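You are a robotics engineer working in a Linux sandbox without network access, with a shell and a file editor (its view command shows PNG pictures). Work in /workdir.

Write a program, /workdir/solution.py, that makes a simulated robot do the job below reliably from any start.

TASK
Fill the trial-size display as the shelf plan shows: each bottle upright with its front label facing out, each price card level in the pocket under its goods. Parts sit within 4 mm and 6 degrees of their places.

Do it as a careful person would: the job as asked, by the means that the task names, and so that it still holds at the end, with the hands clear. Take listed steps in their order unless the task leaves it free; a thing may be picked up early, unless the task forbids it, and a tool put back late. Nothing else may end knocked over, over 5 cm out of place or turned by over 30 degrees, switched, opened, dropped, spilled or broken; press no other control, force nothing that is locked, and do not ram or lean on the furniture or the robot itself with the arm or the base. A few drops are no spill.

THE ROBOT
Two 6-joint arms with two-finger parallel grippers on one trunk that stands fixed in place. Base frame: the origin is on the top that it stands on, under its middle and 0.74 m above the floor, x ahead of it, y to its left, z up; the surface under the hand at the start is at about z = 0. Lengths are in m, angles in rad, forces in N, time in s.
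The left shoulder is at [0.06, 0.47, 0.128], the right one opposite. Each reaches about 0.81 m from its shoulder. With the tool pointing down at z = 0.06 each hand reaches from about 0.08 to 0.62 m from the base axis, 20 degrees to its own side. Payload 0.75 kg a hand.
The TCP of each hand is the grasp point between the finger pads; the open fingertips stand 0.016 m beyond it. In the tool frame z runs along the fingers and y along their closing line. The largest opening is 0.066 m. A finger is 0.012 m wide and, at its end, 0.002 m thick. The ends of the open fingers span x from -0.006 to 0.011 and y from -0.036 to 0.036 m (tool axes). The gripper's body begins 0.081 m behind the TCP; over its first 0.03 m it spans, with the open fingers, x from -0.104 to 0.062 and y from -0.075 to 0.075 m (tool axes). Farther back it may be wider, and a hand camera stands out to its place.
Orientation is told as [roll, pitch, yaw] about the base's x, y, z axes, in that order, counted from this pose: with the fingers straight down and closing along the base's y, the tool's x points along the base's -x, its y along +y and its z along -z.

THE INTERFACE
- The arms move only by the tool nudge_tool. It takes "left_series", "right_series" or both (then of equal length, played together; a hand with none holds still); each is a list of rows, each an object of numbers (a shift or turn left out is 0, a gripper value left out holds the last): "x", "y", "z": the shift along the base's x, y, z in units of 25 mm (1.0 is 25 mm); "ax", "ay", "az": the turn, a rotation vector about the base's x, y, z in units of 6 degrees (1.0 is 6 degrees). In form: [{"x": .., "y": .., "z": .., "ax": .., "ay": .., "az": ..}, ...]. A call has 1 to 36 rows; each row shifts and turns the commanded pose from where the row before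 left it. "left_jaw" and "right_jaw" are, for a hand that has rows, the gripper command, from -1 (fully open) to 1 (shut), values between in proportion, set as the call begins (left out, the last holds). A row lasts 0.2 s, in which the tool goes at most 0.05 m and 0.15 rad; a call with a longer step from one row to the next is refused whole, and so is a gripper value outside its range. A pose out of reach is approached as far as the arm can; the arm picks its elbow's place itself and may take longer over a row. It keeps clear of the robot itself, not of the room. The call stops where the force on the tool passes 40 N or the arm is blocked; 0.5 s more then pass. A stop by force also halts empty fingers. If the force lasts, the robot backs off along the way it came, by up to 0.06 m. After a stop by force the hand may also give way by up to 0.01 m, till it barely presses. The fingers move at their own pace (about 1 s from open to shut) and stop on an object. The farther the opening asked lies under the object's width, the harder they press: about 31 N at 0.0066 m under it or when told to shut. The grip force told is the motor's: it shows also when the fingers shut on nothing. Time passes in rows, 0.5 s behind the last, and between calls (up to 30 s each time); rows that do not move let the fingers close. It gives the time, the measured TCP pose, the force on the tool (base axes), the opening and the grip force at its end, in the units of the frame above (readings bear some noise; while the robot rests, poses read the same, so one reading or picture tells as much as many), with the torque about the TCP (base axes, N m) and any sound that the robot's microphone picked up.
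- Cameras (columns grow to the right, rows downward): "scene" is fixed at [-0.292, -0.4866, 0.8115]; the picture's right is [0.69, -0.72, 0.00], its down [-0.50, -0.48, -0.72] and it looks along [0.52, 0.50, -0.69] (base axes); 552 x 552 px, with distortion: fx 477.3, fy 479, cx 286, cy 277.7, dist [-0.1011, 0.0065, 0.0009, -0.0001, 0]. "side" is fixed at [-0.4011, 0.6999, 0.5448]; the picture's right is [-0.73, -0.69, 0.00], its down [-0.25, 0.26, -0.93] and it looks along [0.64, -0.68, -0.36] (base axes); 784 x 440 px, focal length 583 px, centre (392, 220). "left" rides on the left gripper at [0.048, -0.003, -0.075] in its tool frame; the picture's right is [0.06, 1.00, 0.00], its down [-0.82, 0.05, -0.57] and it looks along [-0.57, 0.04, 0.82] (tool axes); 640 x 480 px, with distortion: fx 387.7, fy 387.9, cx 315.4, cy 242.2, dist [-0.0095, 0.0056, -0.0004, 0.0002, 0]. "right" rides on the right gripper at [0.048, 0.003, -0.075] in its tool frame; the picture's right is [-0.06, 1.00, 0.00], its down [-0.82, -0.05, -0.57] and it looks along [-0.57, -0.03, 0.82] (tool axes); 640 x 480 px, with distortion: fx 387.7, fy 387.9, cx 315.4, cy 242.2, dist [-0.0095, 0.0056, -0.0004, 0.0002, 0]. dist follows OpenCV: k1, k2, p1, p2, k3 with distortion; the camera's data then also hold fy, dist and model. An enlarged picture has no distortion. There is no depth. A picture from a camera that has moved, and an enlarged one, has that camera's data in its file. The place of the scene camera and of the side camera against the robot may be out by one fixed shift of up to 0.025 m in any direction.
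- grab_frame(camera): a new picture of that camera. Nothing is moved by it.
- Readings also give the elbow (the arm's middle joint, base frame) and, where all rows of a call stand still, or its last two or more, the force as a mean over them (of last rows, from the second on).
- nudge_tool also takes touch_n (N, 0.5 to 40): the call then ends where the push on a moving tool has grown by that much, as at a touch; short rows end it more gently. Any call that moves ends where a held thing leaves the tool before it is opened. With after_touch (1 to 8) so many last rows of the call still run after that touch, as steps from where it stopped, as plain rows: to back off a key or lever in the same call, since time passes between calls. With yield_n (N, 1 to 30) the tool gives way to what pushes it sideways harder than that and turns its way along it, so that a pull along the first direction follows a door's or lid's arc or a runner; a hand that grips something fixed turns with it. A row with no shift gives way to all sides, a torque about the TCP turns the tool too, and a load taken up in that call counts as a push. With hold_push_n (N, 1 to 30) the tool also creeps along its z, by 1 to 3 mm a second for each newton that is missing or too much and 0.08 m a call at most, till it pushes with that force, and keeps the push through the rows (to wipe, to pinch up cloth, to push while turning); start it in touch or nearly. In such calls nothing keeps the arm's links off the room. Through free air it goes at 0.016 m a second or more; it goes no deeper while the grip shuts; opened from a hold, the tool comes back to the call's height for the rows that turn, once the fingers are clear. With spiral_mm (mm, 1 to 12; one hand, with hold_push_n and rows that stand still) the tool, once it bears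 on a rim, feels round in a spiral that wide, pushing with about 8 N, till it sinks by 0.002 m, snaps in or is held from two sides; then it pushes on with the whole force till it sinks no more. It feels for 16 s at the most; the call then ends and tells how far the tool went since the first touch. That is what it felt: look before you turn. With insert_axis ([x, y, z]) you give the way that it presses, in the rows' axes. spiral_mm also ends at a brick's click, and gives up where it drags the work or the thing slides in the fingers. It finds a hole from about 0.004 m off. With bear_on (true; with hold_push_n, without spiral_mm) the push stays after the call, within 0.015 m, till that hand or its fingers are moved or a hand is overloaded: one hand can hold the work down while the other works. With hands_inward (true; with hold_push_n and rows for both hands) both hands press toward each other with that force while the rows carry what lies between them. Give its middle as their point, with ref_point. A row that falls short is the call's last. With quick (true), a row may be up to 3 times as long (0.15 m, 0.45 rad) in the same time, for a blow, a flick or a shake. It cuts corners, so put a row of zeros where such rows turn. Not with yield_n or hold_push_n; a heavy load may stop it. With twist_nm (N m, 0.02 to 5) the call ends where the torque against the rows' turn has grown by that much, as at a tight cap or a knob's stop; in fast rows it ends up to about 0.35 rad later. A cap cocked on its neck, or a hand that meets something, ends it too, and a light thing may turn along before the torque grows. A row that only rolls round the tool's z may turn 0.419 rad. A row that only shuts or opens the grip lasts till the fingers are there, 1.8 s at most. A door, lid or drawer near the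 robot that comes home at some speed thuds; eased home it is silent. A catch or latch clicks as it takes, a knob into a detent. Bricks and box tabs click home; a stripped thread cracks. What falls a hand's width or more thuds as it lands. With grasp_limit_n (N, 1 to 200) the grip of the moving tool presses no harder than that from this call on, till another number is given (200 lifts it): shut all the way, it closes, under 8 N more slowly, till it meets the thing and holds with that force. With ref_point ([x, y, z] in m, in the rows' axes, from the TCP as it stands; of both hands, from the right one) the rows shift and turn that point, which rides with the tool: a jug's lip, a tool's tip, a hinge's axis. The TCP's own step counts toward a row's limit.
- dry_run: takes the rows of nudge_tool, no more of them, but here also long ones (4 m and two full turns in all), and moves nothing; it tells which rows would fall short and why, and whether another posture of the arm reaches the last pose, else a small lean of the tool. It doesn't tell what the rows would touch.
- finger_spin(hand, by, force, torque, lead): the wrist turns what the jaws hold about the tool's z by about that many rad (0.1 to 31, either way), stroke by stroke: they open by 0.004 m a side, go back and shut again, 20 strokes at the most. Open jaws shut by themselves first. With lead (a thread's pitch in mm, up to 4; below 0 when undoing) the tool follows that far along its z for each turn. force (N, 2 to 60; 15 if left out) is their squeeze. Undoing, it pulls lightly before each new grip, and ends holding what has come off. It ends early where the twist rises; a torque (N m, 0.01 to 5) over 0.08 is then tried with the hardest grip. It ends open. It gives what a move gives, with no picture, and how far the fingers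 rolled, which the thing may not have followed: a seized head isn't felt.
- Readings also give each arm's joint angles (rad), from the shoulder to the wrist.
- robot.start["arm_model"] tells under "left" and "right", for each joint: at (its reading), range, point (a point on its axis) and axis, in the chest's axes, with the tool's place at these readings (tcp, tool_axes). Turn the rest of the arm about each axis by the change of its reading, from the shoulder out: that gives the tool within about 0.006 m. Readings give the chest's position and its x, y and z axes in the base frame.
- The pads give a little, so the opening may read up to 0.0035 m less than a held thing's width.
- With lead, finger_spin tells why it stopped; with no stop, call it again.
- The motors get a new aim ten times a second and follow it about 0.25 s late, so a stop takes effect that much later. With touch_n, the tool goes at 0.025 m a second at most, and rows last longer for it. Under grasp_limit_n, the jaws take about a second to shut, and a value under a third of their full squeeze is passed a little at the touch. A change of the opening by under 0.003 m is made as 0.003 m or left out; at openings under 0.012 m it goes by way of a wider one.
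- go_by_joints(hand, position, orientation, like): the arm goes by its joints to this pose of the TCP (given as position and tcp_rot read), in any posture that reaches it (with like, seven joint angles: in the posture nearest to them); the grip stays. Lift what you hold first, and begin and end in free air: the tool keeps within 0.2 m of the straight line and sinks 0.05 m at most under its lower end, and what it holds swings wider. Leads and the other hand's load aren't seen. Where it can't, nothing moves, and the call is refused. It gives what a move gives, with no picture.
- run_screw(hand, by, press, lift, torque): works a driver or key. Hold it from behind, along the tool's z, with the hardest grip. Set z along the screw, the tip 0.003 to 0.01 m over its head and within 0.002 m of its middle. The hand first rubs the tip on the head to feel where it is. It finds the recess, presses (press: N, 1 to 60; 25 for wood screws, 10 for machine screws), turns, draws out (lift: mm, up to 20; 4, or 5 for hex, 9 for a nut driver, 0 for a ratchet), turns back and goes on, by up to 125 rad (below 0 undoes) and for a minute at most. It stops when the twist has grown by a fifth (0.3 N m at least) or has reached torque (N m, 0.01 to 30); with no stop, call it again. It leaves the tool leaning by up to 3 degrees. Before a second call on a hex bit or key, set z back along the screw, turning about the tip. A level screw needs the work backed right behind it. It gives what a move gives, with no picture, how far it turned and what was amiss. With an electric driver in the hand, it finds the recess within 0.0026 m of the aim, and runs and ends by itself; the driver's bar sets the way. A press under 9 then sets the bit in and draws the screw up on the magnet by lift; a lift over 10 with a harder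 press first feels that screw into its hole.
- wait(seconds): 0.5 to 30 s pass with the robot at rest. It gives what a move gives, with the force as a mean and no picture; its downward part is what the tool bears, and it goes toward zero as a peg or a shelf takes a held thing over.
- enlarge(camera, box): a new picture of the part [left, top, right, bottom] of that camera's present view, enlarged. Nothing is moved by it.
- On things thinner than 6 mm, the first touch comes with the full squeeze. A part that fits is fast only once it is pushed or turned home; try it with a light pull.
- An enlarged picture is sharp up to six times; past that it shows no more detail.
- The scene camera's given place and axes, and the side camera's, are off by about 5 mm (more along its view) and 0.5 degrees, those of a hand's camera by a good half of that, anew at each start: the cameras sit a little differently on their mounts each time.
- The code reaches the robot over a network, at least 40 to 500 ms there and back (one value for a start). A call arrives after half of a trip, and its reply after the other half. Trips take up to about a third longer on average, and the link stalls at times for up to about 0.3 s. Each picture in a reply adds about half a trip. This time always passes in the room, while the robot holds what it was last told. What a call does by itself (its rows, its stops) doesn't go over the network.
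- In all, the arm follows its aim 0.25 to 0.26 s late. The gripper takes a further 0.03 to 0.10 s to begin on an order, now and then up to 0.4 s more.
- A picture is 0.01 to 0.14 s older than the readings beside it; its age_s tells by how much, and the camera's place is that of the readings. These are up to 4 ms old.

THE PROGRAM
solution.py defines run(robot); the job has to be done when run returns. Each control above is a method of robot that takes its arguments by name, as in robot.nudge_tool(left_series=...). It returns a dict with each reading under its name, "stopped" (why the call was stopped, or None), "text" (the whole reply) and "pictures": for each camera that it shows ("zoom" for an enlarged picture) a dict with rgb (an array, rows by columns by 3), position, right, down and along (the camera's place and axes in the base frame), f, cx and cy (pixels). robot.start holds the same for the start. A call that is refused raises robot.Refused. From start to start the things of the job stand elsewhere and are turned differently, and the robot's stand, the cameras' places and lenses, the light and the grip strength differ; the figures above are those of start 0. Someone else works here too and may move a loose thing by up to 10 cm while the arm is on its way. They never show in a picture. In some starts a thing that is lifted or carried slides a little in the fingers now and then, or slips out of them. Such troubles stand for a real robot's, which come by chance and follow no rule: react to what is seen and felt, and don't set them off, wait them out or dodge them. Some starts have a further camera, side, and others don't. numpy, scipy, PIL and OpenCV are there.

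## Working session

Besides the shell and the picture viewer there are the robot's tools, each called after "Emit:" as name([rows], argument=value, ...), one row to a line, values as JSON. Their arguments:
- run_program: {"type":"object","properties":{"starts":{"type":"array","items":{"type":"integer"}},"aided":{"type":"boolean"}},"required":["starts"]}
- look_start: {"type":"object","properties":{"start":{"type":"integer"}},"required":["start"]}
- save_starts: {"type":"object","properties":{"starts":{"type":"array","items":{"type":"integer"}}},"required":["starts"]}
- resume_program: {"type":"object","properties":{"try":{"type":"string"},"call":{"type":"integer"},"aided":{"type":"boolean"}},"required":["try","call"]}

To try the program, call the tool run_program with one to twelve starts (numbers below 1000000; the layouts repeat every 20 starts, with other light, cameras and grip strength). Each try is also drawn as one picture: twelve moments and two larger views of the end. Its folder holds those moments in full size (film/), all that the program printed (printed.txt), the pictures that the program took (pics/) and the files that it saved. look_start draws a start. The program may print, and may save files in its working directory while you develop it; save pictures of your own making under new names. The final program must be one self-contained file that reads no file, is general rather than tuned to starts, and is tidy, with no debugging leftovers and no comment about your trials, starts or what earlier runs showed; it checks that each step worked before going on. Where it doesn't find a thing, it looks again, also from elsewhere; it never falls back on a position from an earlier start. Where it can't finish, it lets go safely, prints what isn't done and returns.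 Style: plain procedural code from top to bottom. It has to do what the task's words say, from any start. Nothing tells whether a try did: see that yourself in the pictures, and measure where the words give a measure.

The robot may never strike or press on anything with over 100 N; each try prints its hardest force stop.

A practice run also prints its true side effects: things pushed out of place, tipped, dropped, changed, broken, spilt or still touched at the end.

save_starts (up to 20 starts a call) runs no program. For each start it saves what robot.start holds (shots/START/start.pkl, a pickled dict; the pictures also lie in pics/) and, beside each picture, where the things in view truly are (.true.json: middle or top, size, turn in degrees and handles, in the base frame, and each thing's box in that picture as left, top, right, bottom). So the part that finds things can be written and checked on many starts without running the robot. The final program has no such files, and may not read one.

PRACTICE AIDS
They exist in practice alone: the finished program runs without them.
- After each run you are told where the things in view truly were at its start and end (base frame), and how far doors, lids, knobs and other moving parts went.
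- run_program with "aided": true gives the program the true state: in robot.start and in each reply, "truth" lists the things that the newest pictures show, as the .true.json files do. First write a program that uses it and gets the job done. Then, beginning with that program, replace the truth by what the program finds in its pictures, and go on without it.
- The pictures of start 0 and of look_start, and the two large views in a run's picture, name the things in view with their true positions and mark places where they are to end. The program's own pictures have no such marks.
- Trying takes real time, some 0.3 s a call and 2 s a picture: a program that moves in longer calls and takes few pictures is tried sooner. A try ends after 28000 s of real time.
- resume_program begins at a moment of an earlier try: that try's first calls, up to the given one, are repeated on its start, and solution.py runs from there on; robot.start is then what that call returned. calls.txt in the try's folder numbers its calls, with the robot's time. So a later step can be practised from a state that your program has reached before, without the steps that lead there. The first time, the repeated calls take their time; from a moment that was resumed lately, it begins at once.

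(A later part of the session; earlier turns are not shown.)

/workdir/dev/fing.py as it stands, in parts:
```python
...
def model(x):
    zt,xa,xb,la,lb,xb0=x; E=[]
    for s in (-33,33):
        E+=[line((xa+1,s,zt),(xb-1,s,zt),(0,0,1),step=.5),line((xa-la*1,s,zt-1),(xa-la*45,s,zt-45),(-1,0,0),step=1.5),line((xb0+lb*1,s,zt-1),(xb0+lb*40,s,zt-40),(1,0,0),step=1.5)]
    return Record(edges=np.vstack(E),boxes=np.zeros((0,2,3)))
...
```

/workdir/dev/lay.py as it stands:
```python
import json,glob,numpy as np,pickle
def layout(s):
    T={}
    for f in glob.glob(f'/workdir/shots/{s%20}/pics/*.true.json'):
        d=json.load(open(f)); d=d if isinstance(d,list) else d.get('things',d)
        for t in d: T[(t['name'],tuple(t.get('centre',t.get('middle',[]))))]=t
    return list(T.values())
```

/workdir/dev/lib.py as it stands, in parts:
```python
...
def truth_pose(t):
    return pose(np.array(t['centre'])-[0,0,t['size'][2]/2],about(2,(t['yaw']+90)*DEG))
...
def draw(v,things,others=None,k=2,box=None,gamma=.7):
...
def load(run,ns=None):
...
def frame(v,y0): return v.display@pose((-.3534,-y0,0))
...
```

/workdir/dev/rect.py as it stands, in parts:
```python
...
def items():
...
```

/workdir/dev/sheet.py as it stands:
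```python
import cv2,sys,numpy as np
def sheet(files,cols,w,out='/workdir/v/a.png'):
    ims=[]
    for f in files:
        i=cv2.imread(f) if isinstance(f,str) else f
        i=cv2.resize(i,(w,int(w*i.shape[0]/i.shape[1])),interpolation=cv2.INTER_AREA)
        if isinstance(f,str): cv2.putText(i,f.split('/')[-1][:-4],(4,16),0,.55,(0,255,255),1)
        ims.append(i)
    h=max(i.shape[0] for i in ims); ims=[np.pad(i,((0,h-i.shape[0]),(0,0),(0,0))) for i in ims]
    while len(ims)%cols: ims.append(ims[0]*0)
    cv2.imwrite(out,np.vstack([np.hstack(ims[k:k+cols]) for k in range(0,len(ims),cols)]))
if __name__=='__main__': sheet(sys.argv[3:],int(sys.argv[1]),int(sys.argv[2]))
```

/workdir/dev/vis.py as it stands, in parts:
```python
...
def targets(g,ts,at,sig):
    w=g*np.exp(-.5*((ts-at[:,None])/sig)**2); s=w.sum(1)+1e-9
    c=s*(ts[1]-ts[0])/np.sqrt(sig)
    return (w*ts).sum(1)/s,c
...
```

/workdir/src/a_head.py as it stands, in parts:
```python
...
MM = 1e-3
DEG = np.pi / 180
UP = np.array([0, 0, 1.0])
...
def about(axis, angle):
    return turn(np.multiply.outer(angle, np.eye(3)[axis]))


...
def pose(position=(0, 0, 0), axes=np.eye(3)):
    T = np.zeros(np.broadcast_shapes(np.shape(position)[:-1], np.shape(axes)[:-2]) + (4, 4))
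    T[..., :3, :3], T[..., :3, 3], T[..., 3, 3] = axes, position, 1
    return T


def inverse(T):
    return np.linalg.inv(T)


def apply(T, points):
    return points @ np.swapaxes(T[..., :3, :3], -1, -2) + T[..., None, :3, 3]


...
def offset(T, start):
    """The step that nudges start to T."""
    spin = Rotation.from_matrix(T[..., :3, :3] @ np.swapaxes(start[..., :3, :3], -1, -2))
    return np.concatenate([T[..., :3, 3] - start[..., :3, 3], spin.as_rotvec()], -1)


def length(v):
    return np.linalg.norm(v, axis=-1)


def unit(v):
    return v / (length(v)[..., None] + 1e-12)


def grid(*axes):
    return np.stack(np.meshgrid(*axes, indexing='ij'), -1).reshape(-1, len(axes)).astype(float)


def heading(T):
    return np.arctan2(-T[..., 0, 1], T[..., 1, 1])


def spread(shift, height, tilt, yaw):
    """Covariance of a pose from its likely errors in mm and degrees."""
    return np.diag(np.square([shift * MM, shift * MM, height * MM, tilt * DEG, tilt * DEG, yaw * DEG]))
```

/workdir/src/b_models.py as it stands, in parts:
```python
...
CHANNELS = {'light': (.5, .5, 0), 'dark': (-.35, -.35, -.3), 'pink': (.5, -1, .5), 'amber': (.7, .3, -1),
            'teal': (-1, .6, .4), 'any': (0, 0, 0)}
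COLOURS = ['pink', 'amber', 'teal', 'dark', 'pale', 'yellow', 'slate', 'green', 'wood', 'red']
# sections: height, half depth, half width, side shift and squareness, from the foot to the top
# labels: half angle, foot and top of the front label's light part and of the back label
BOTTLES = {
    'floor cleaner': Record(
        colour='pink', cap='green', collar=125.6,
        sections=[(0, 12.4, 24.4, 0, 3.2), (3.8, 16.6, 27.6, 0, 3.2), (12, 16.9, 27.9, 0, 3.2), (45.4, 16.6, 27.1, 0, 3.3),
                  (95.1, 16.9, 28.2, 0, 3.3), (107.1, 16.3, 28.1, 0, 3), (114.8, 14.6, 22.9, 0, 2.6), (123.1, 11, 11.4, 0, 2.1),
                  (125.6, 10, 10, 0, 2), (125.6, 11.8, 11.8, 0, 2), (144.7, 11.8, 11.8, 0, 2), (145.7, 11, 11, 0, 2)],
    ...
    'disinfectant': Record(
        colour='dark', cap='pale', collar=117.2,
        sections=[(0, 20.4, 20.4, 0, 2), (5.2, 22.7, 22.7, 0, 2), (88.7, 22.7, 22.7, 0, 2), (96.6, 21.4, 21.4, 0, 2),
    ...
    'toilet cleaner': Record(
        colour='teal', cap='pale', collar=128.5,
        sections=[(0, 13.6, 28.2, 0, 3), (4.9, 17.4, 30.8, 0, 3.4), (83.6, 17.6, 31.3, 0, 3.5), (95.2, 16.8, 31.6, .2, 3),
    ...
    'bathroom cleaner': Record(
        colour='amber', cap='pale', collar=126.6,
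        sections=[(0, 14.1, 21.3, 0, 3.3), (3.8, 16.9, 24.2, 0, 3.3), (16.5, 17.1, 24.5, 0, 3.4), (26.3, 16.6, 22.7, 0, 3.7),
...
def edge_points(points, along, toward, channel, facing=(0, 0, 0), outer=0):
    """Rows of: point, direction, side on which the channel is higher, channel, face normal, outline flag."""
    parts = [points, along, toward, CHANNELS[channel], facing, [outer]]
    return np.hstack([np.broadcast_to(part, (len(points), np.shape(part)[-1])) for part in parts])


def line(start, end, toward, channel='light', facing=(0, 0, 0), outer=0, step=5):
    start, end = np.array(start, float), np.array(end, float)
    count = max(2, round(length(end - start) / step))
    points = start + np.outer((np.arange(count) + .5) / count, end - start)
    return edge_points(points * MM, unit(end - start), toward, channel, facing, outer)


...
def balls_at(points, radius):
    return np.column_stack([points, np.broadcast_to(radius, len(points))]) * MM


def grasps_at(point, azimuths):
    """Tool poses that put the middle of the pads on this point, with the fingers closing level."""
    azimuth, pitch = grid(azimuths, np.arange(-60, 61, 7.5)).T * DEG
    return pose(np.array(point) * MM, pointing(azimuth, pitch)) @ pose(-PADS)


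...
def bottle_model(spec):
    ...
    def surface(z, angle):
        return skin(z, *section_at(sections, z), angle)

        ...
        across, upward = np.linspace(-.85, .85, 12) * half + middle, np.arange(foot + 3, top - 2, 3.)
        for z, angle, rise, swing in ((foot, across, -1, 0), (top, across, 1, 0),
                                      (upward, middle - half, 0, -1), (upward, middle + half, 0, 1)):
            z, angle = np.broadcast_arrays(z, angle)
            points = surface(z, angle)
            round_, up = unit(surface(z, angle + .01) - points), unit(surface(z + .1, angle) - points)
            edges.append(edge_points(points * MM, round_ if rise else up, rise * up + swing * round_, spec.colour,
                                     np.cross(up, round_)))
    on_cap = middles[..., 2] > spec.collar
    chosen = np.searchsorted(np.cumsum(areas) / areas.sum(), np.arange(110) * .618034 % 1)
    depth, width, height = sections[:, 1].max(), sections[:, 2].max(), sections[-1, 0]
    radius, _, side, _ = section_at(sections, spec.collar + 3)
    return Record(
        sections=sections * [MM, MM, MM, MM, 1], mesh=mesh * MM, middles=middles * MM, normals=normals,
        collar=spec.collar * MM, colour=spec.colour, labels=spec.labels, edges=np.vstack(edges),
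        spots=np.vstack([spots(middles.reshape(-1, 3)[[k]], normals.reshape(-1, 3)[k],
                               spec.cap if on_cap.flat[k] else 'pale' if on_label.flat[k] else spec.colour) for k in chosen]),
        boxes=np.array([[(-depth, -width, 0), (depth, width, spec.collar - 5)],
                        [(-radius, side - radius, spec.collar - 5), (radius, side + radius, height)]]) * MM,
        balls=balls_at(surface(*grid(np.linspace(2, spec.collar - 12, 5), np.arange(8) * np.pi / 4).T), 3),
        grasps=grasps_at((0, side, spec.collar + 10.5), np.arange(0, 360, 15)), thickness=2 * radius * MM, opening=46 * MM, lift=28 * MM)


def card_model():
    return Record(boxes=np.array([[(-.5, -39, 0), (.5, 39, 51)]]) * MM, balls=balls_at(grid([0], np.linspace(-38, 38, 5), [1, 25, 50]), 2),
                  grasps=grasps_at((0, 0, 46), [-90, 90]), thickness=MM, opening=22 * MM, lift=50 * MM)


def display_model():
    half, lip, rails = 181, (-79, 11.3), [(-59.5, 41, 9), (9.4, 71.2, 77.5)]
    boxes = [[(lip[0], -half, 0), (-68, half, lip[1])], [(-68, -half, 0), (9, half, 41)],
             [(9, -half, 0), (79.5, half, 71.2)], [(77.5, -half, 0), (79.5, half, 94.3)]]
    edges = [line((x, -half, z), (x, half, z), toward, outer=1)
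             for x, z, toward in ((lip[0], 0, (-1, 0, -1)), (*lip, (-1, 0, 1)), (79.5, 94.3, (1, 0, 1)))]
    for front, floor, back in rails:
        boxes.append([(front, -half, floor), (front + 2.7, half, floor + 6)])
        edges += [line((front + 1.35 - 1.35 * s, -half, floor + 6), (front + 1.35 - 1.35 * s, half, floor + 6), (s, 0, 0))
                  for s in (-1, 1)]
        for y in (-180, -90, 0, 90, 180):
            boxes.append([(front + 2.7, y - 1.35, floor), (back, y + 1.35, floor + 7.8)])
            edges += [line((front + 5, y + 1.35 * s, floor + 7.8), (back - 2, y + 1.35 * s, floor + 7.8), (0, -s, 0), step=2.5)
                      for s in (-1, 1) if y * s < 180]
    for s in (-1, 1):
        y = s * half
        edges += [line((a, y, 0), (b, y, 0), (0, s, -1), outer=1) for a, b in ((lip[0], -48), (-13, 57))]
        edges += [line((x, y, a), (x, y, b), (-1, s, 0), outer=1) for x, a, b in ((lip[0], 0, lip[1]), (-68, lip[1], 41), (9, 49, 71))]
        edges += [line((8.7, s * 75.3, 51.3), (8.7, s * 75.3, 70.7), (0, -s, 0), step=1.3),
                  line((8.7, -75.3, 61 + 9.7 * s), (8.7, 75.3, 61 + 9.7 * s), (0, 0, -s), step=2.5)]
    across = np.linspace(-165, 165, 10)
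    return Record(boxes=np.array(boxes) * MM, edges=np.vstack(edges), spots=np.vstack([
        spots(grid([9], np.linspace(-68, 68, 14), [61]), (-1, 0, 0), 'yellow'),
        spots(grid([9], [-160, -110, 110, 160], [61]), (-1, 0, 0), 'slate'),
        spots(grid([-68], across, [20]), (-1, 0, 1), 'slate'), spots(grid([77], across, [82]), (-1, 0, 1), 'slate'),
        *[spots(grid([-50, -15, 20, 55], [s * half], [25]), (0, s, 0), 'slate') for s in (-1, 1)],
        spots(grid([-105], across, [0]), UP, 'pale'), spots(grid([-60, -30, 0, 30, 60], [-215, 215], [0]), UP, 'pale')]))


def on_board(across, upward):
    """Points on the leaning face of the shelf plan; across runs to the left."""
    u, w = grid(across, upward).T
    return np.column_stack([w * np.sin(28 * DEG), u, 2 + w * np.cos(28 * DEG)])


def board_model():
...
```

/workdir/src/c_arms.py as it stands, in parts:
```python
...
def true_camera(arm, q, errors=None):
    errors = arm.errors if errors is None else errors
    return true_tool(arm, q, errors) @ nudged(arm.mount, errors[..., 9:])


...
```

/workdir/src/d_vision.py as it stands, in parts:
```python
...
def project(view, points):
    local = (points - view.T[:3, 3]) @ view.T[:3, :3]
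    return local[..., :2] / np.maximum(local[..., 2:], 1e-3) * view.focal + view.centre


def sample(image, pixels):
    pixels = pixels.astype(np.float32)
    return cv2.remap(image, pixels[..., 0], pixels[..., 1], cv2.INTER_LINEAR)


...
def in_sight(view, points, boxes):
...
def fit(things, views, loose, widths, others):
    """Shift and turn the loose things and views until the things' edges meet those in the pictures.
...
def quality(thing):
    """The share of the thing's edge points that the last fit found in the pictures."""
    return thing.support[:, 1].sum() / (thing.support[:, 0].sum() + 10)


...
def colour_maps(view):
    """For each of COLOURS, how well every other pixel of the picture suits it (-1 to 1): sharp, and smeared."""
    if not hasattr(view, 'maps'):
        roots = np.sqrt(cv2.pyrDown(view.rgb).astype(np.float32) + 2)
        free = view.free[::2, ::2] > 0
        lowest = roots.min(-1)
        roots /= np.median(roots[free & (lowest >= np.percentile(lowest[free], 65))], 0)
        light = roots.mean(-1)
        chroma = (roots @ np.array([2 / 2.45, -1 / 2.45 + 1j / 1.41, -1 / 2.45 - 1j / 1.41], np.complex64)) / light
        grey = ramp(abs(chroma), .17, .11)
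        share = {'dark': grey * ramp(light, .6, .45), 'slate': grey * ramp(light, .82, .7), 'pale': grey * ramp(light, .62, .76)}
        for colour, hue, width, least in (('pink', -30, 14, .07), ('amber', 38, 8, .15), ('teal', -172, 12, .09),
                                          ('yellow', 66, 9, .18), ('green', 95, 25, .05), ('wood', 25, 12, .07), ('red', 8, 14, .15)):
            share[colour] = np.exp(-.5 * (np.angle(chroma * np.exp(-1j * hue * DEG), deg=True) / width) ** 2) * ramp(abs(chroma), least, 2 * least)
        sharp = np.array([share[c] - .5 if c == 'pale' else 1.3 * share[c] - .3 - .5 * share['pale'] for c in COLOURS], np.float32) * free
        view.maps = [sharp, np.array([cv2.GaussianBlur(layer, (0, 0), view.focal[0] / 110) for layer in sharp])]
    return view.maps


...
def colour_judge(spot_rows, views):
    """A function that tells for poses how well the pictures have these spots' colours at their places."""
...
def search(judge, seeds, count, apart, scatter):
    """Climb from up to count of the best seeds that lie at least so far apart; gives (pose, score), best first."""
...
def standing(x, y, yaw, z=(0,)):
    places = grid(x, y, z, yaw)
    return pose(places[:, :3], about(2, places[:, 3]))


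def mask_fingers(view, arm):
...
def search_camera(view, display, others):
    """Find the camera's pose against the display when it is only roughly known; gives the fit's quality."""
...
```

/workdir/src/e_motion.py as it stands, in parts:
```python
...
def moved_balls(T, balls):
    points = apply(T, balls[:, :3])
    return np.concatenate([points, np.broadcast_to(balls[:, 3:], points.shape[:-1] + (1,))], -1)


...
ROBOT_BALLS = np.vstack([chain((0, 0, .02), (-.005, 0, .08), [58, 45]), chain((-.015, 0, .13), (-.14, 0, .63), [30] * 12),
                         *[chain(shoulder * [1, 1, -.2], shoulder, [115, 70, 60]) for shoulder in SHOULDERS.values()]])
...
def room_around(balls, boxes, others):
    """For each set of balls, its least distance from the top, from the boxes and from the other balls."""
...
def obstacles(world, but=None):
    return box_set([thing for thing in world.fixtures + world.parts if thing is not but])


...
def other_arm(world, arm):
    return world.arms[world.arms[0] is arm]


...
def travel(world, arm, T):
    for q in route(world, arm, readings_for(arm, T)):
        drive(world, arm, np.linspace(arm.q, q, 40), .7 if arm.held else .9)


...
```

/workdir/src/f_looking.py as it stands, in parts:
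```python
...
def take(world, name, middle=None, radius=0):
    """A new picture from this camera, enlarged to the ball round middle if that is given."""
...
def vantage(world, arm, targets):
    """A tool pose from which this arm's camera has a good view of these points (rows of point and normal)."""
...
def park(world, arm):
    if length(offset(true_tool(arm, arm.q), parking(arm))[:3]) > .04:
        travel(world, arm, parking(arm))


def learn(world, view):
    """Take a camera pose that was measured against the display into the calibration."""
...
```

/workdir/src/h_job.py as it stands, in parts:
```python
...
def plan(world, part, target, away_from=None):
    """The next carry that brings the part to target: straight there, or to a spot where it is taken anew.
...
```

View /workdir/v/a.png

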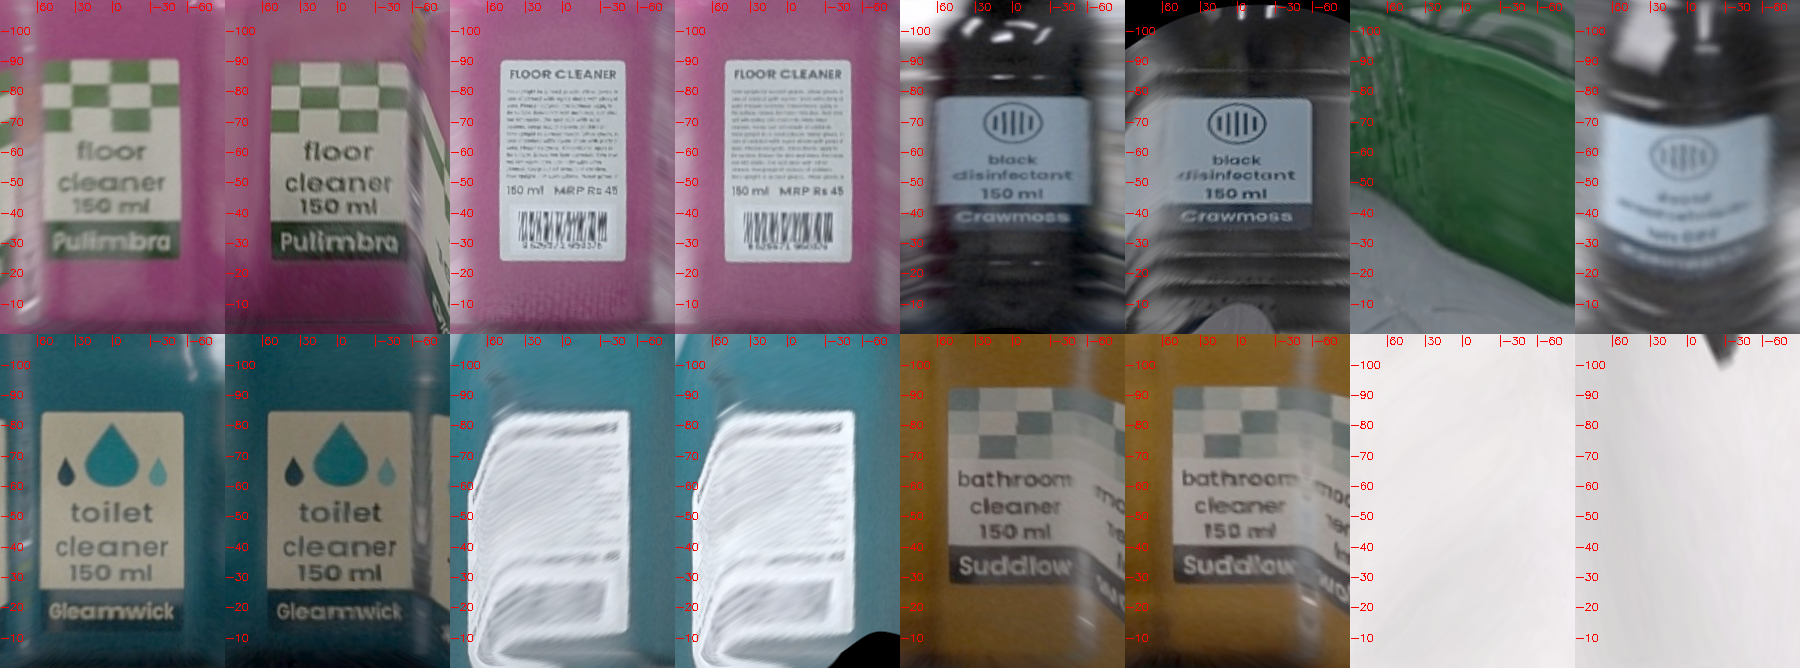

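```bash
cd /workdir && python3 - <<'E'
import re
p='src/b_models.py'; s=open(p).read()
s=s.replace("""# labels: half angle, foot and top of the front label's light part and of the back label
""","""# labels: half angle, foot and top of the front label and of the back label
# band: foot and top of the dark band that only the front label has
""")
s=s.replace("collar=125.6,","collar=125.6, band=(24.3, 37.5),").replace("collar=117.2,","collar=117.2, band=(34.4, 43.1),").replace("collar=128.5,","collar=128.5, band=(11, 26),").replace("collar=126.6,","collar=126.6, band=(27.6, 40.5),")
s=s.replace("""    on_cap = middles""","""    if spec.labels[0][1] < spec.band[1]:
        points = surface(spec.band[1], np.linspace(-45, 45, 12) * DEG)
        edges.append(edge_points(points * MM, unit(np.gradient(points, axis=0)), UP, 'light', (-1, 0, 0)))
    foot, top = spec.band
    bands = [surface(*grid(heights, np.linspace(-43, 43, 9) * DEG + side).T) * MM
             for side in (0, np.pi) for heights in (np.linspace(foot + 2, top - 2, 4), np.linspace(top + 3, top + 22, 4))]
    on_cap = middles""")
s=s.replace("colour=spec.colour, labels=spec.labels, edges","colour=spec.colour, bands=np.reshape(bands, (2, 2, -1, 3)), edges")
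s=s.replace("opening=46 * MM, lift=28 * MM)","opening=46 * MM, lift=28 * MM,\n        middle=np.array([[0, 0, height / 2]]) * MM)")
a=s.index("def card_model("); b=s.index("def display_model(")
s=s[:a]+'''def frame_lines(y, z, inside, channel):
    """The four sides of a rectangle that is printed on a card; inside is 1 if the channel is higher there."""
    corners = [(-.5, y[0], z[0]), (-.5, y[1], z[0]), (-.5, y[1], z[1]), (-.5, y[0], z[1])]
    return [line(a, b, inside * np.cross((1, 0, 0), unit(np.subtract(b, a))), channel, (-1, 0, 0), step=2.5)
            for a, b in zip(corners, corners[1:] + corners[:1])]


def card_model(spec):
    front = (-1, 0, 0)
    edges = frame_lines((-37.7, 15.5), (29.3, 49.3), 1, 'light') + frame_lines((-39, 39), (0, 51), 1, 'any')
    edges.append(line((-.5, -38, 28.1), (-.5, 38, 28.1), -UP, 'light', front, step=2.5))
    for y in ((-36.4, -1.1), (1.1, 36.4)):
        foot, right, _, left = frame_lines(y, (2, 20), -1, 'amber')
        edges += [foot, right, left] + [line((-.5, y[0], z), (-.5, y[1], z), way * UP, 'green', front, step=2.5) for z, way in ((20, -1), (25.9, 1))]
    return Record(
        edges=np.vstack(edges), boxes=np.array([[(-.5, -39, 0), (.5, 39, 51)]]) * MM, middle=np.array([[0, 0, 25.5]]) * MM,
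        spots=np.vstack([spots(grid([0], [19, 23, 33, 37], [31, 35, 39.5, 44, 48.5]), front, spec.colour),
                         spots(grid([0], np.linspace(-33, 11, 6), [31, 39.5, 47]), front, 'pale'),
                         spots(grid([0], [-34, -5, 5, 9, 30, 34], [23]), front, 'red'),
                         spots(grid([0], [-38, 0, 38], [21, 26.5]), front, 'yellow')]),
        balls=balls_at(grid([0], np.linspace(-38, 38, 5), [1, 25, 50]), 2),
        grasps=grasps_at((0, 0, 46), [-90, 90]), thickness=MM, opening=22 * MM, lift=50 * MM)


def rail_model():
    along = np.linspace(-180, 180, 19)
    return Record(boxes=np.array([[(-13, -192, 0), (13, 192, 5)], [(-4.5, -185, 0), (4.5, 185, 25)]]) * MM, spots=np.vstack([
        spots(grid([-9, 9], along, [5]), UP, 'wood'), spots(grid([-35, 35], along[::3], [0]), UP, 'pale'),
        spots(grid([-8, 0, 8], [-210, 210], [0]), UP, 'pale')]))


'''+s[b:]
s=s.replace("'teal': (-1, .6, .4), 'any'","'teal': (-1, .6, .4), 'green': (0, 1, 0), 'any'")
open(p,'w').write(s)
p='src/d_vision.py'; s=open(p).read()
s=s.replace("""        free = view.free[::2, ::2] > 0
""","""        free = view.free.copy()
        for ball in view.balls[view.balls[:, 2] > .2]:
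            depth = (ball[:3] - view.T[:3, 3]) @ view.T[:3, 2]
            if depth > .08:
                cv2.circle(free, project(view, ball[:3]).astype(int), int(ball[3] * view.focal[0] / depth), 0, -1)
        free = free[::2, ::2] > 0
""")
s=s.replace("""        roots /= np.median(roots[free & (lowest >= np.percentile(lowest[free], 65))], 0)
""","""        usable = view.free[::2, ::2] > 0
        roots /= np.median(roots[usable & (lowest >= np.percentile(lowest[usable], 65))], 0)
""")
open(p,'w').write(s)
E
cat > src/g_parts.py <<'E'


# ---------------------------------------------------------------- finding and measuring the parts

def is_card(part):
    return part.sort == 'card'


def middle_of(part):
    return apply(part.T, part.model.middle)[0]


def surface_of(thing):
    """Rows of point and normal, spread over the thing, in the base frame."""
    rows = thing.model.spots[::len(thing.model.spots) // 36 + 1]
    return np.hstack([apply(thing.T, rows[:, :3]), rows[:, 3:6] @ thing.T[:3, :3].T])


def solids(world):
    return world.fixtures + world.parts


def share_in_view(world, part, view):
    rows = surface_of(part)
    rows = rows[((view.T[:3, 3] - rows[:, :3]) * rows[:, 3:]).sum(1) > 0]
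    return in_sight(view, rows[:, :3], obstacles(world, part)).sum() / (len(rows) + 1)


def front_out(world, part, views):
    """How surely a bottle's front label is on the side where its pose has it; below 0 for the other way round."""
    evidence, boxes = 0, obstacles(world, part)
    for view in views:
        for sign, (band, field) in zip((1, -1), part.model.bands):
            band, field = apply(part.T, band), apply(part.T, field)
            ray = view.T[:3, 3] - band.mean(0)
            normals = unit(np.cross(np.gradient(band.reshape(4, -1, 3), axis=1).reshape(-1, 3), part.T[:3, 2]))
            seen = (abs(normals @ unit(ray)) > .3) & ((band - middle_of(part)) @ (ray - ray @ part.T[:3, 2] * part.T[:3, 2]) > 0)
            seen &= in_sight(view, band, boxes) & in_sight(view, field, boxes)
            if seen.sum() > 7:
                dark, light = [sample(view.rgb, project(view, points[None, seen])).mean() for points in (band, field)]
                sharpness = min(view.focal[0] / length(ray) * abs(normals[seen] @ unit(ray)).mean() / 700, 1)
                evidence += sign * seen.mean() * sharpness * np.clip((.7 - dark / (light + 1)) / .2, -1, 1)
    return evidence


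def refit(world, part, views, covariance, widths=(5, 3, 2, 1.3, .8)):
    """Fit the part's edges to the pictures; gives the views as they came to lie in that fit."""
    views = [Record(**vars(view)) for view in views]
    fit([part], views, [(part, part.T, covariance)] + [(view, view.T, view.covariance) for view in views], widths, solids(world))
    part.front = 0 if is_card(part) else front_out(world, part, views)
    part.colours = colour_judge(part.model.spots, [view for view, support in zip(views, part.support) if support[0]])(part.T[None], False)[0]
    part.score = quality(part) + .5 * part.colours + .1 * np.tanh(part.front)
    return views


def freedom(part):
    """How far a part at rest may be from its pose as that was roughly found."""
    return spread(6, 3, 3, 3) if is_card(part) else spread(8, .7, .5, 12) if part.T[2, 2] > .9 else spread(8, 1, 15, 10)


def hunt(world, part, views, seeds, count, scatter=spread(7, 0, 0, 12), freedom=freedom):
    """Put the part at the most convincing pose that the pictures offer near these seeds; tells if there is one."""
    middles = moved_balls(seeds, np.c_[part.model.middle, 0])
    seeds = seeds[room_around(middles, obstacles(world, part), ROBOT_BALLS) > (0 if is_card(part) else 10 * MM)]
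    best = Record(**{**vars(part), 'score': -1})
    for T, colours in search(colour_judge(part.model.spots, views), seeds, count, .04, scatter):
        if colours > .1 and colours > best.score - .55:
            for spin in [0] if is_card(part) else [0, np.pi]:
                part.T = T @ pose(axes=about(2, spin))
                refit(world, part, [view for view in views if share_in_view(world, part, view) > .1], freedom(part))
                if part.score > max(best.score, CONVINCING):
                    best = Record(**vars(part))
    vars(part).update(vars(best))
    return part.score > 0


CONVINCING = .5


def lying(part, x, y):
    """Poses in which the bottle lies on the top with its middle on this grid."""
    depth, width, _ = part.model.boxes[0, 1]
    rolls = np.arange(0, 180, 45) * DEG if width - depth < MM else [0]
    rests = [pose(depth * UP, about(1, np.pi / 2) @ about(2, roll)) @ pose(-part.model.middle[0]) for roll in rolls]
    return np.vstack([standing(x, y, np.arange(0, 360, 20) * DEG) @ rest for rest in rests])


def find_bottle(world, part, views, near=None):
    """Look for the bottle, standing or lying, all over the top or within reach of a shove from near."""
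    low, high = ((.03, -.56), (.63, .56)) if near is None else (near[:2] - .13, near[:2] + .13)
    x, y = [np.arange(a, b, .012) for a, b in zip(low, high)]
    return (hunt(world, part, views, standing(x, y, np.arange(0, 180, 30) * DEG), 4)
            or hunt(world, part, views, lying(part, x[::2], y[::2]), 6, spread(10, 0, 0, 8)))


def find_card(world, part, views):
    seeds = world.rail.T @ standing([-.006, 0, .006], np.arange(-.19, .19, .004), [0], [.005])
    return hunt(world, part, views, seeds, 2, spread(3, 1, 0, 1))


def set_right(world, view):
    """Correct the view's pose by the display, if enough of that shows in it."""
    display, told, covariance = world.display, view.T, view.covariance
    fit([display], [view], [(view, told, covariance)], [3, 2, 1.3, .8, .5], solids(world))
    if display.support[0, 1] < 40 or quality(display) < .45:
        view.T, view.covariance = told, covariance
    elif display.support[0, 1] > 120 and world.cameras[view.name].arm:
        learn(world, view)
    view.covariance = view.covariance + spread(.25, .25, .03, .03)
    return view


def look_at(world, arm, targets, radius=.2):
    """A picture of these points from a good place for this arm's camera."""
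    park(world, other_arm(world, arm))
    travel(world, arm, vantage(world, arm, targets))
    return set_right(world, take(world, arm.name, targets[:, :3].mean(0), radius))


def read_plan(world, views):
    """The kinds of goods from left to right, by the colours of the bottles drawn on the plan."""
    board = world.board
    drawings = [on_board(lane + np.array([0, 12, 24]), [92, 97, 102, 160, 166]) for lane in board.model.lanes]
    suits = np.array([[colour_judge(spots(points, board.model.normal, spec.colour), views)(board.T[None], False)[0]
                       for spec in BOTTLES.values()] for points in drawings])
    second, best = sorted(permutations(range(4)), key=lambda order: suits[range(4), order].sum())[-2:]
    clear = suits[range(4), best].sum() - suits[range(4), second].sum() > .5
    return [list(BOTTLES)[k] for k in best] if clear else None
E
cat > dev/h1.py <<'E'
from lib import *
from lay import layout
import time
run,s=sys.argv[1],int(sys.argv[2]); y0=[t['centre'][1]-.138 for t in layout(s) if 'disinfectant price' in t['name']][0]
V=load(run,range(1,10)); last=V[9]; views=[V[k] for k in range(1,9)]
world=Record(display=Record(model=D,T=last.display),parts=[]); world.fixtures=[world.display]; F=frame(last,y0)
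for v in views:
    if v.name in v.arms: a=last.arms[v.name]; a.gap=.066; v.T=true_camera(a,v.q); v.free[:]=1; v.free=cv2.erode(v.free,np.ones((7,7),np.uint8),borderValue=0); mask_fingers(v,a)
    print(round(search_camera(v,world.display,[]),2),end=' '); v.covariance=v.covariance+spread(.5,.5,.05,.05)
t0=time.time(); B=board_model(); r=search(colour_judge(B.spots,views),standing(np.arange(.3,.65,.015),np.arange(-.3,.45,.015),np.arange(-30,31,6)*DEG),3,.05,spread(10,0,0,3))
print('board',[(T[:2,3]*1e3,heading(T)/DEG,sc) for T,sc in r],time.time()-t0); world.board=Record(model=B,T=r[0][0]); world.fixtures.append(world.board); print(read_plan(world,views))
R=rail_model(); r=search(colour_judge(R.spots,views),standing(np.arange(.05,.5,.008),np.arange(-.3,.45,.02),np.arange(-30,31,3)*DEG),3,.05,spread(8,0,0,1.5))
print('rail',[((inverse(F)@T)[:2,3]*1e3,heading(T)/DEG,sc) for T,sc in r],time.time()-t0); world.rail=Record(model=R,T=r[0][0]); world.fixtures.append(world.rail)
_refit=refit
def refit(w,p,*a):
    r=_refit(w,p,*a); print('      ',(inverse(F)@p.T)[:3,3]*1e3,'%.0f q %.2f col %.2f front %.2f'%(heading(p.T)/DEG,quality(p),p.colours,p.front)); return r
for kind,spec in BOTTLES.items():
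    m=bottle_model(spec)
    for k in range(2):
        p=Record(kind=kind,sort='bottle',model=m,T=pose()); ok=find_bottle(world,p,views)
        t=min([t for t in layout(s) if kind+' bottle' in t['name']],key=lambda t:length((F@truth_pose(t))[:3,3]-p.T[:3,3]))
        print(kind,ok,offset(p.T,F@truth_pose(t))*([1e3]*3+[57.3]*3),round(p.score,2),round(time.time()-t0,1))
        if ok: world.parts.append(p)
E
cd dev && python3 h1.py 009_start1 1
```

```text
0.65 0.56 0.55 0.65 0.52 0.53 0.6 0.52 board [(array([494.77, -37.1 ]), np.float64(0.8021403397943792), np.float64(0.5024719318957291)), (array([ 496.18, -134.48]), np.float64(0.9558559092683623), np.float64(0.36734572568956564)), (array([493.86,  62.17]), np.float64(0.5186727753811287), np.float64(0.3354134928904392))] 0.3750796318054199
['floor cleaner', 'disinfectant', 'toilet cleaner', 'bathroom cleaner']
rail [(array([200.11, -16.96]), np.float64(-0.5218852247452528), np.float64(0.2963556595679853)), (array([201.29, -23.22]), np.float64(0.7622572501791981), np.float64(0.2822793430346245)), (array([200.47,  -0.29]), np.float64(-0.21822972718894226), np.float64(0.26265057078475046))] 0.8890228271484375
floor cleaner True [-0.15  0.93  0.15 -0.21  0.01 -0.37] 0.84 2.4
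floor cleaner True [-0.01  2.49  0.38 -0.1  -0.04 -7.14] 0.84 3.7
disinfectant False [ -95.8  -238.54    0.     -0.     -0.   -107.09] -1 5.9
disinfectant False [ -95.8  -238.54    0.     -0.     -0.   -107.09] -1 8.3
toilet cleaner True [ 0.63 -0.22 -0.77 -0.37 -0.05  0.19] 0.61 10.1
toilet cleaner True [ 0.12 -1.66 -0.16  0.34 -0.24 -0.7 ] 0.59 11.5
bathroom cleaner True [ 1.01  1.2   0.17 -0.14 -0.06  0.63] 0.75 13.0
bathroom cleaner True [-0.07  0.2   0.09 -0.28  0.13 -5.95] 0.78 14.7
```

```bash
cd /workdir/dev && sed -i 's/^def refit(w,p,\*a):/import lib\ndef refit(w,p,*a):/; s/^for kind,spec in BOTTLES.items():/if len(sys.argv)>3: lib.refit=refit\nfor kind,spec in BOTTLES.items():/' h1.py && cat >> h1.py <<'E'
ims=[]
for t in layout(s):
    if 'disinfectant bottle' in t['name']:
        p=Record(kind='disinfectant',sort='bottle',model=bottle_model(BOTTLES['disinfectant']),T=F@truth_pose(t)); world.parts=[q for q in world.parts if q.kind!=p.kind]
        print([round(float(colour_judge(p.model.spots,[v])(p.T[None],False)[0]),2) for v in views]); vs=refit(world,p,views,freedom(p)); print(p.support.T)
        for v in vs:
            if share_in_view(world,p,v)>.2: ims.append(cv2.resize(draw(v,[p],solids(world),k=3,box=True),(300,300)))
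sheet(ims,6,300)
E
python3 h1.py 009_start1 1 v | tail -n +4
```

```text
       [ 190.82 -292.21   -0.09] 166 q 0.43 col 0.49 front -0.04
       [ 190.92 -292.43   -0.14] -11 q 0.46 col 0.42 front 0.07
       [ 190.91 -292.39   -0.13] -11 q 0.46 col 0.42 front 0.07
       [ 190.81 -292.2    -0.09] 166 q 0.43 col 0.49 front -0.04
       [393.85 211.93   0.15] 112 q 0.54 col 0.41 front 2.18
       [393.88 212.12   0.15] -70 q 0.50 col 0.37 front -2.11
       [393.85 211.92   0.15] 112 q 0.54 col 0.41 front 2.18
       [393.89 212.13   0.15] -70 q 0.50 col 0.37 front -2.11
floor cleaner True [-0.15  0.93  0.15 -0.21  0.01 -0.37] 0.84 2.5
       [ 190.8  -292.25   -0.1 ] 166 q 0.43 col 0.49 front -0.04
       [ 190.92 -292.46   -0.14] -11 q 0.46 col 0.42 front 0.07
       [ 190.91 -292.39   -0.13] -11 q 0.46 col 0.42 front 0.07
       [ 190.8  -292.2    -0.09] 166 q 0.43 col 0.49 front -0.04
       [394.   213.49   0.38] 105 q 0.55 col 0.39 front 1.73
       [392.67 210.71  -0.25] -72 q 0.56 col 0.29 front 0.00
       [393.77 213.4    0.4 ] 105 q 0.55 col 0.39 front 1.77
       [392.08 213.04   0.24] -68 q 0.53 col 0.28 front -1.53
floor cleaner True [-0.01  2.49  0.38 -0.1  -0.04 -7.14] 0.84 3.8
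       [  46.87 -525.59    0.  ] 161 q 0.00 col 0.00 front 0.00
       [  46.87 -525.59    0.  ] -19 q 0.00 col 0.00 front 0.00
       [  62.34 -402.03   -0.3 ] 177 q 0.13 col 0.49 front -0.11
       [  62.66 -401.47   -0.31] 0 q 0.13 col 0.47 front 0.13
       [  62.86 -413.1    -0.24] 147 q 0.12 col 0.49 front 0.36
       [  62.7  -411.62   -0.22] -30 q 0.12 col 0.51 front -0.25
       [  58.54 -549.2     0.  ] 2 q 0.00 col 0.00 front 0.00
       [  58.54 -549.2     0.  ] -178 q 0.00 col 0.00 front 0.00
       [  20.37 -487.66   22.61] 62 q 0.21 col 0.53 front 0.00
       [  18.98 -478.74   22.56] -62 q 0.21 col 0.44 front 0.11
       [  99.11 -441.84   22.86] 5 q 0.11 col 0.38 front 0.00
       [  97.14 -437.18   22.69] 1 q 0.08 col 0.39 front 0.00
       [  70.9  -422.6    23.16] -132 q 0.09 col 0.42 front 0.10
       [  70.86 -423.25   23.26] 2 q 0.10 col 0.43 front -0.11
       [  69.91 -484.2    22.7 ] -84 q 0.00 col 0.00 front 0.00
       [  69.91 -484.2    22.7 ] 96 q 0.00 col 0.00 front 0.00
       [  84.56 -436.6    23.  ] 137 q 0.14 col 0.41 front -0.93
       [  83.94 -436.16   22.96] -43 q 0.13 col 0.35 front 1.02
       [  62.9  -464.05   22.53] 90 q 0.13 col 0.44 front -0.35
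       [  65.17 -464.5    22.54] -89 q 0.11 col 0.32 front 0.33
disinfectant False [ -95.8  -238.54    0.     -0.     -0.   -107.09] -1 5.9
       [  50.34 -523.84    0.  ] 154 q 0.00 col 0.00 front 0.00
       [  50.34 -523.84    0.  ] -26 q 0.00 col 0.00 front 0.00
       [  62.09 -402.02   -0.26] -161 q 0.12 col 0.49 front -0.36
       [  62.4  -402.72   -0.29] 17 q 0.12 col 0.45 front 0.31
       [  95.5  -441.95    0.05] 166 q 0.13 col 0.45 front 0.17
       [  96.   -440.6     0.13] -31 q 0.16 col 0.45 front -0.22
       [  71.93 -511.75    0.  ] 0 q 0.00 col 0.00 front 0.00
       [  71.93 -511.75    0.  ] -180 q 0.00 col 0.00 front 0.00
       [  72.46 -485.19   22.7 ] -53 q 0.00 col 0.00 front 0.00
       [  72.46 -485.19   22.7 ] 114 q 0.00 col 0.00 front 0.00
       [  50.   -448.79   22.7 ] -61 q 0.00 col 0.00 front 0.00
       [  50.   -448.79   22.7 ] 119 q 0.00 col 0.00 front 0.00
       [  82.56 -441.82   22.69] -136 q 0.13 col 0.48 front -0.87
       [  82.61 -441.95   22.68] 94 q 0.13 col 0.43 front 0.85
       [ 105.4  -444.16   23.  ] 137 q 0.15 col 0.43 front -0.91
       [ 105.22 -444.88   23.05] -44 q 0.14 col 0.35 front 0.96
       [  21.72 -443.09   23.41] 30 q 0.18 col 0.44 front -0.09
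       [  22.13 -443.42   23.35] -149 q 0.17 col 0.46 front 0.19
       [  69.01 -417.83   23.21] -20 q 0.09 col 0.33 front 0.62
       [  68.25 -418.9    23.38] 133 q 0.09 col 0.38 front -0.41
disinfectant False [ -95.8  -238.54    0.     -0.     -0.   -107.09] -1 8.1
       [294.63 241.82  -0.76] 22 q 0.39 col 0.35 front 0.54
       [296.19 241.94  -0.25] -157 q 0.24 col 0.34 front -0.31
       [296.19 241.89  -0.26] -157 q 0.24 col 0.34 front -0.32
       [294.63 241.78  -0.77] 22 q 0.39 col 0.35 front 0.55
       [ 360.87 -278.6    -0.66] 157 q 0.27 col 0.23 front -0.51
       [ 360.11 -279.65   -0.16] -22 q 0.40 col 0.29 front 0.55
       [294.63 241.9   -0.75] 22 q 0.39 col 0.35 front 0.54
       [296.18 242.01  -0.27] -157 q 0.24 col 0.34 front -0.31
toilet cleaner True [ 0.63 -0.22 -0.77 -0.37 -0.05  0.19] 0.61 9.7
       [293.91 242.84  -0.23] 23 q 0.21 col 0.35 front 0.23
       [296.38 242.15   0.55] -156 q 0.18 col 0.26 front -0.25
       [293.82 241.81   0.12] -150 q 0.22 col 0.22 front -0.25
       [293.73 242.46  -0.2 ] 25 q 0.25 col 0.25 front 0.24
       [294.02 241.96  -0.13] 22 q 0.20 col 0.32 front 0.27
       [294.47 241.56   0.02] -162 q 0.19 col 0.33 front -0.24
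       [ 360.86 -278.63   -0.66] 157 q 0.27 col 0.23 front -0.51
       [ 360.11 -279.66   -0.16] -22 q 0.40 col 0.29 front 0.56
toilet cleaner True [ 0.12 -1.66 -0.16  0.34 -0.24 -0.7 ] 0.59 11.0
       [ 296.39 -294.55    0.24] -4 q 0.48 col 0.40 front -0.53
       [ 297.83 -293.94    0.12] 178 q 0.48 col 0.42 front 0.53
       [552.8  261.3    0.14] 169 q 0.47 col 0.38 front -0.81
       [551.99 261.26   0.17] -8 q 0.53 col 0.30 front 1.02
       [552.87 261.27   0.13] 169 q 0.47 col 0.38 front -0.80
       [552.01 261.2    0.17] -8 q 0.53 col 0.30 front 1.02
       [ 297.88 -293.96    0.17] 178 q 0.48 col 0.41 front 0.53
       [ 296.38 -294.56    0.24] -4 q 0.48 col 0.40 front -0.53
bathroom cleaner True [ 1.01  1.2   0.17 -0.14 -0.06  0.63] 0.75 12.5
       [ 296.4  -294.54    0.24] -4 q 0.48 col 0.40 front -0.53
       [ 297.78 -293.98    0.12] 178 q 0.48 col 0.42 front 0.53
       [551.42 260.3    0.1 ] 163 q 0.61 col 0.35 front -0.54
       [550.93 260.2    0.09] -15 q 0.60 col 0.25 front 0.67
       [551.91 261.78   0.09] 175 q 0.50 col 0.36 front -0.34
       [551.48 262.24   0.06] -8 q 0.51 col 0.26 front 0.57
       [ 296.42 -294.49    0.24] -3 q 0.48 col 0.40 front -0.53
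       [ 297.84 -294.      0.12] 178 q 0.48 col 0.42 front 0.53
bathroom cleaner True [-0.07  0.2   0.09 -0.28  0.13 -5.95] 0.78 13.9
[0.05, 0.0, 0.04, 0.0, 0.15, 0.0, 0.02, 0.14]
       [106.49 244.17   0.01] 105 q 0.68 col 0.17 front 0.30
[[ 76.     0.    32.     0.   163.     0.    14.   113.  ]
 [ 58.81   0.    29.1    0.   100.12   0.     0.67  90.17]]
[0.0, 0.25, 0.1, 0.05, 0.35, 0.38, 0.19, 0.03]
       [ 472.32 -316.8     0.53] -77 q 0.72 col 0.33 front 1.41
[[  0.   164.    77.    19.   119.   140.   164.   118.  ]
 [  0.   115.02  53.06  16.2   93.15 102.53 117.37  86.47]]
```

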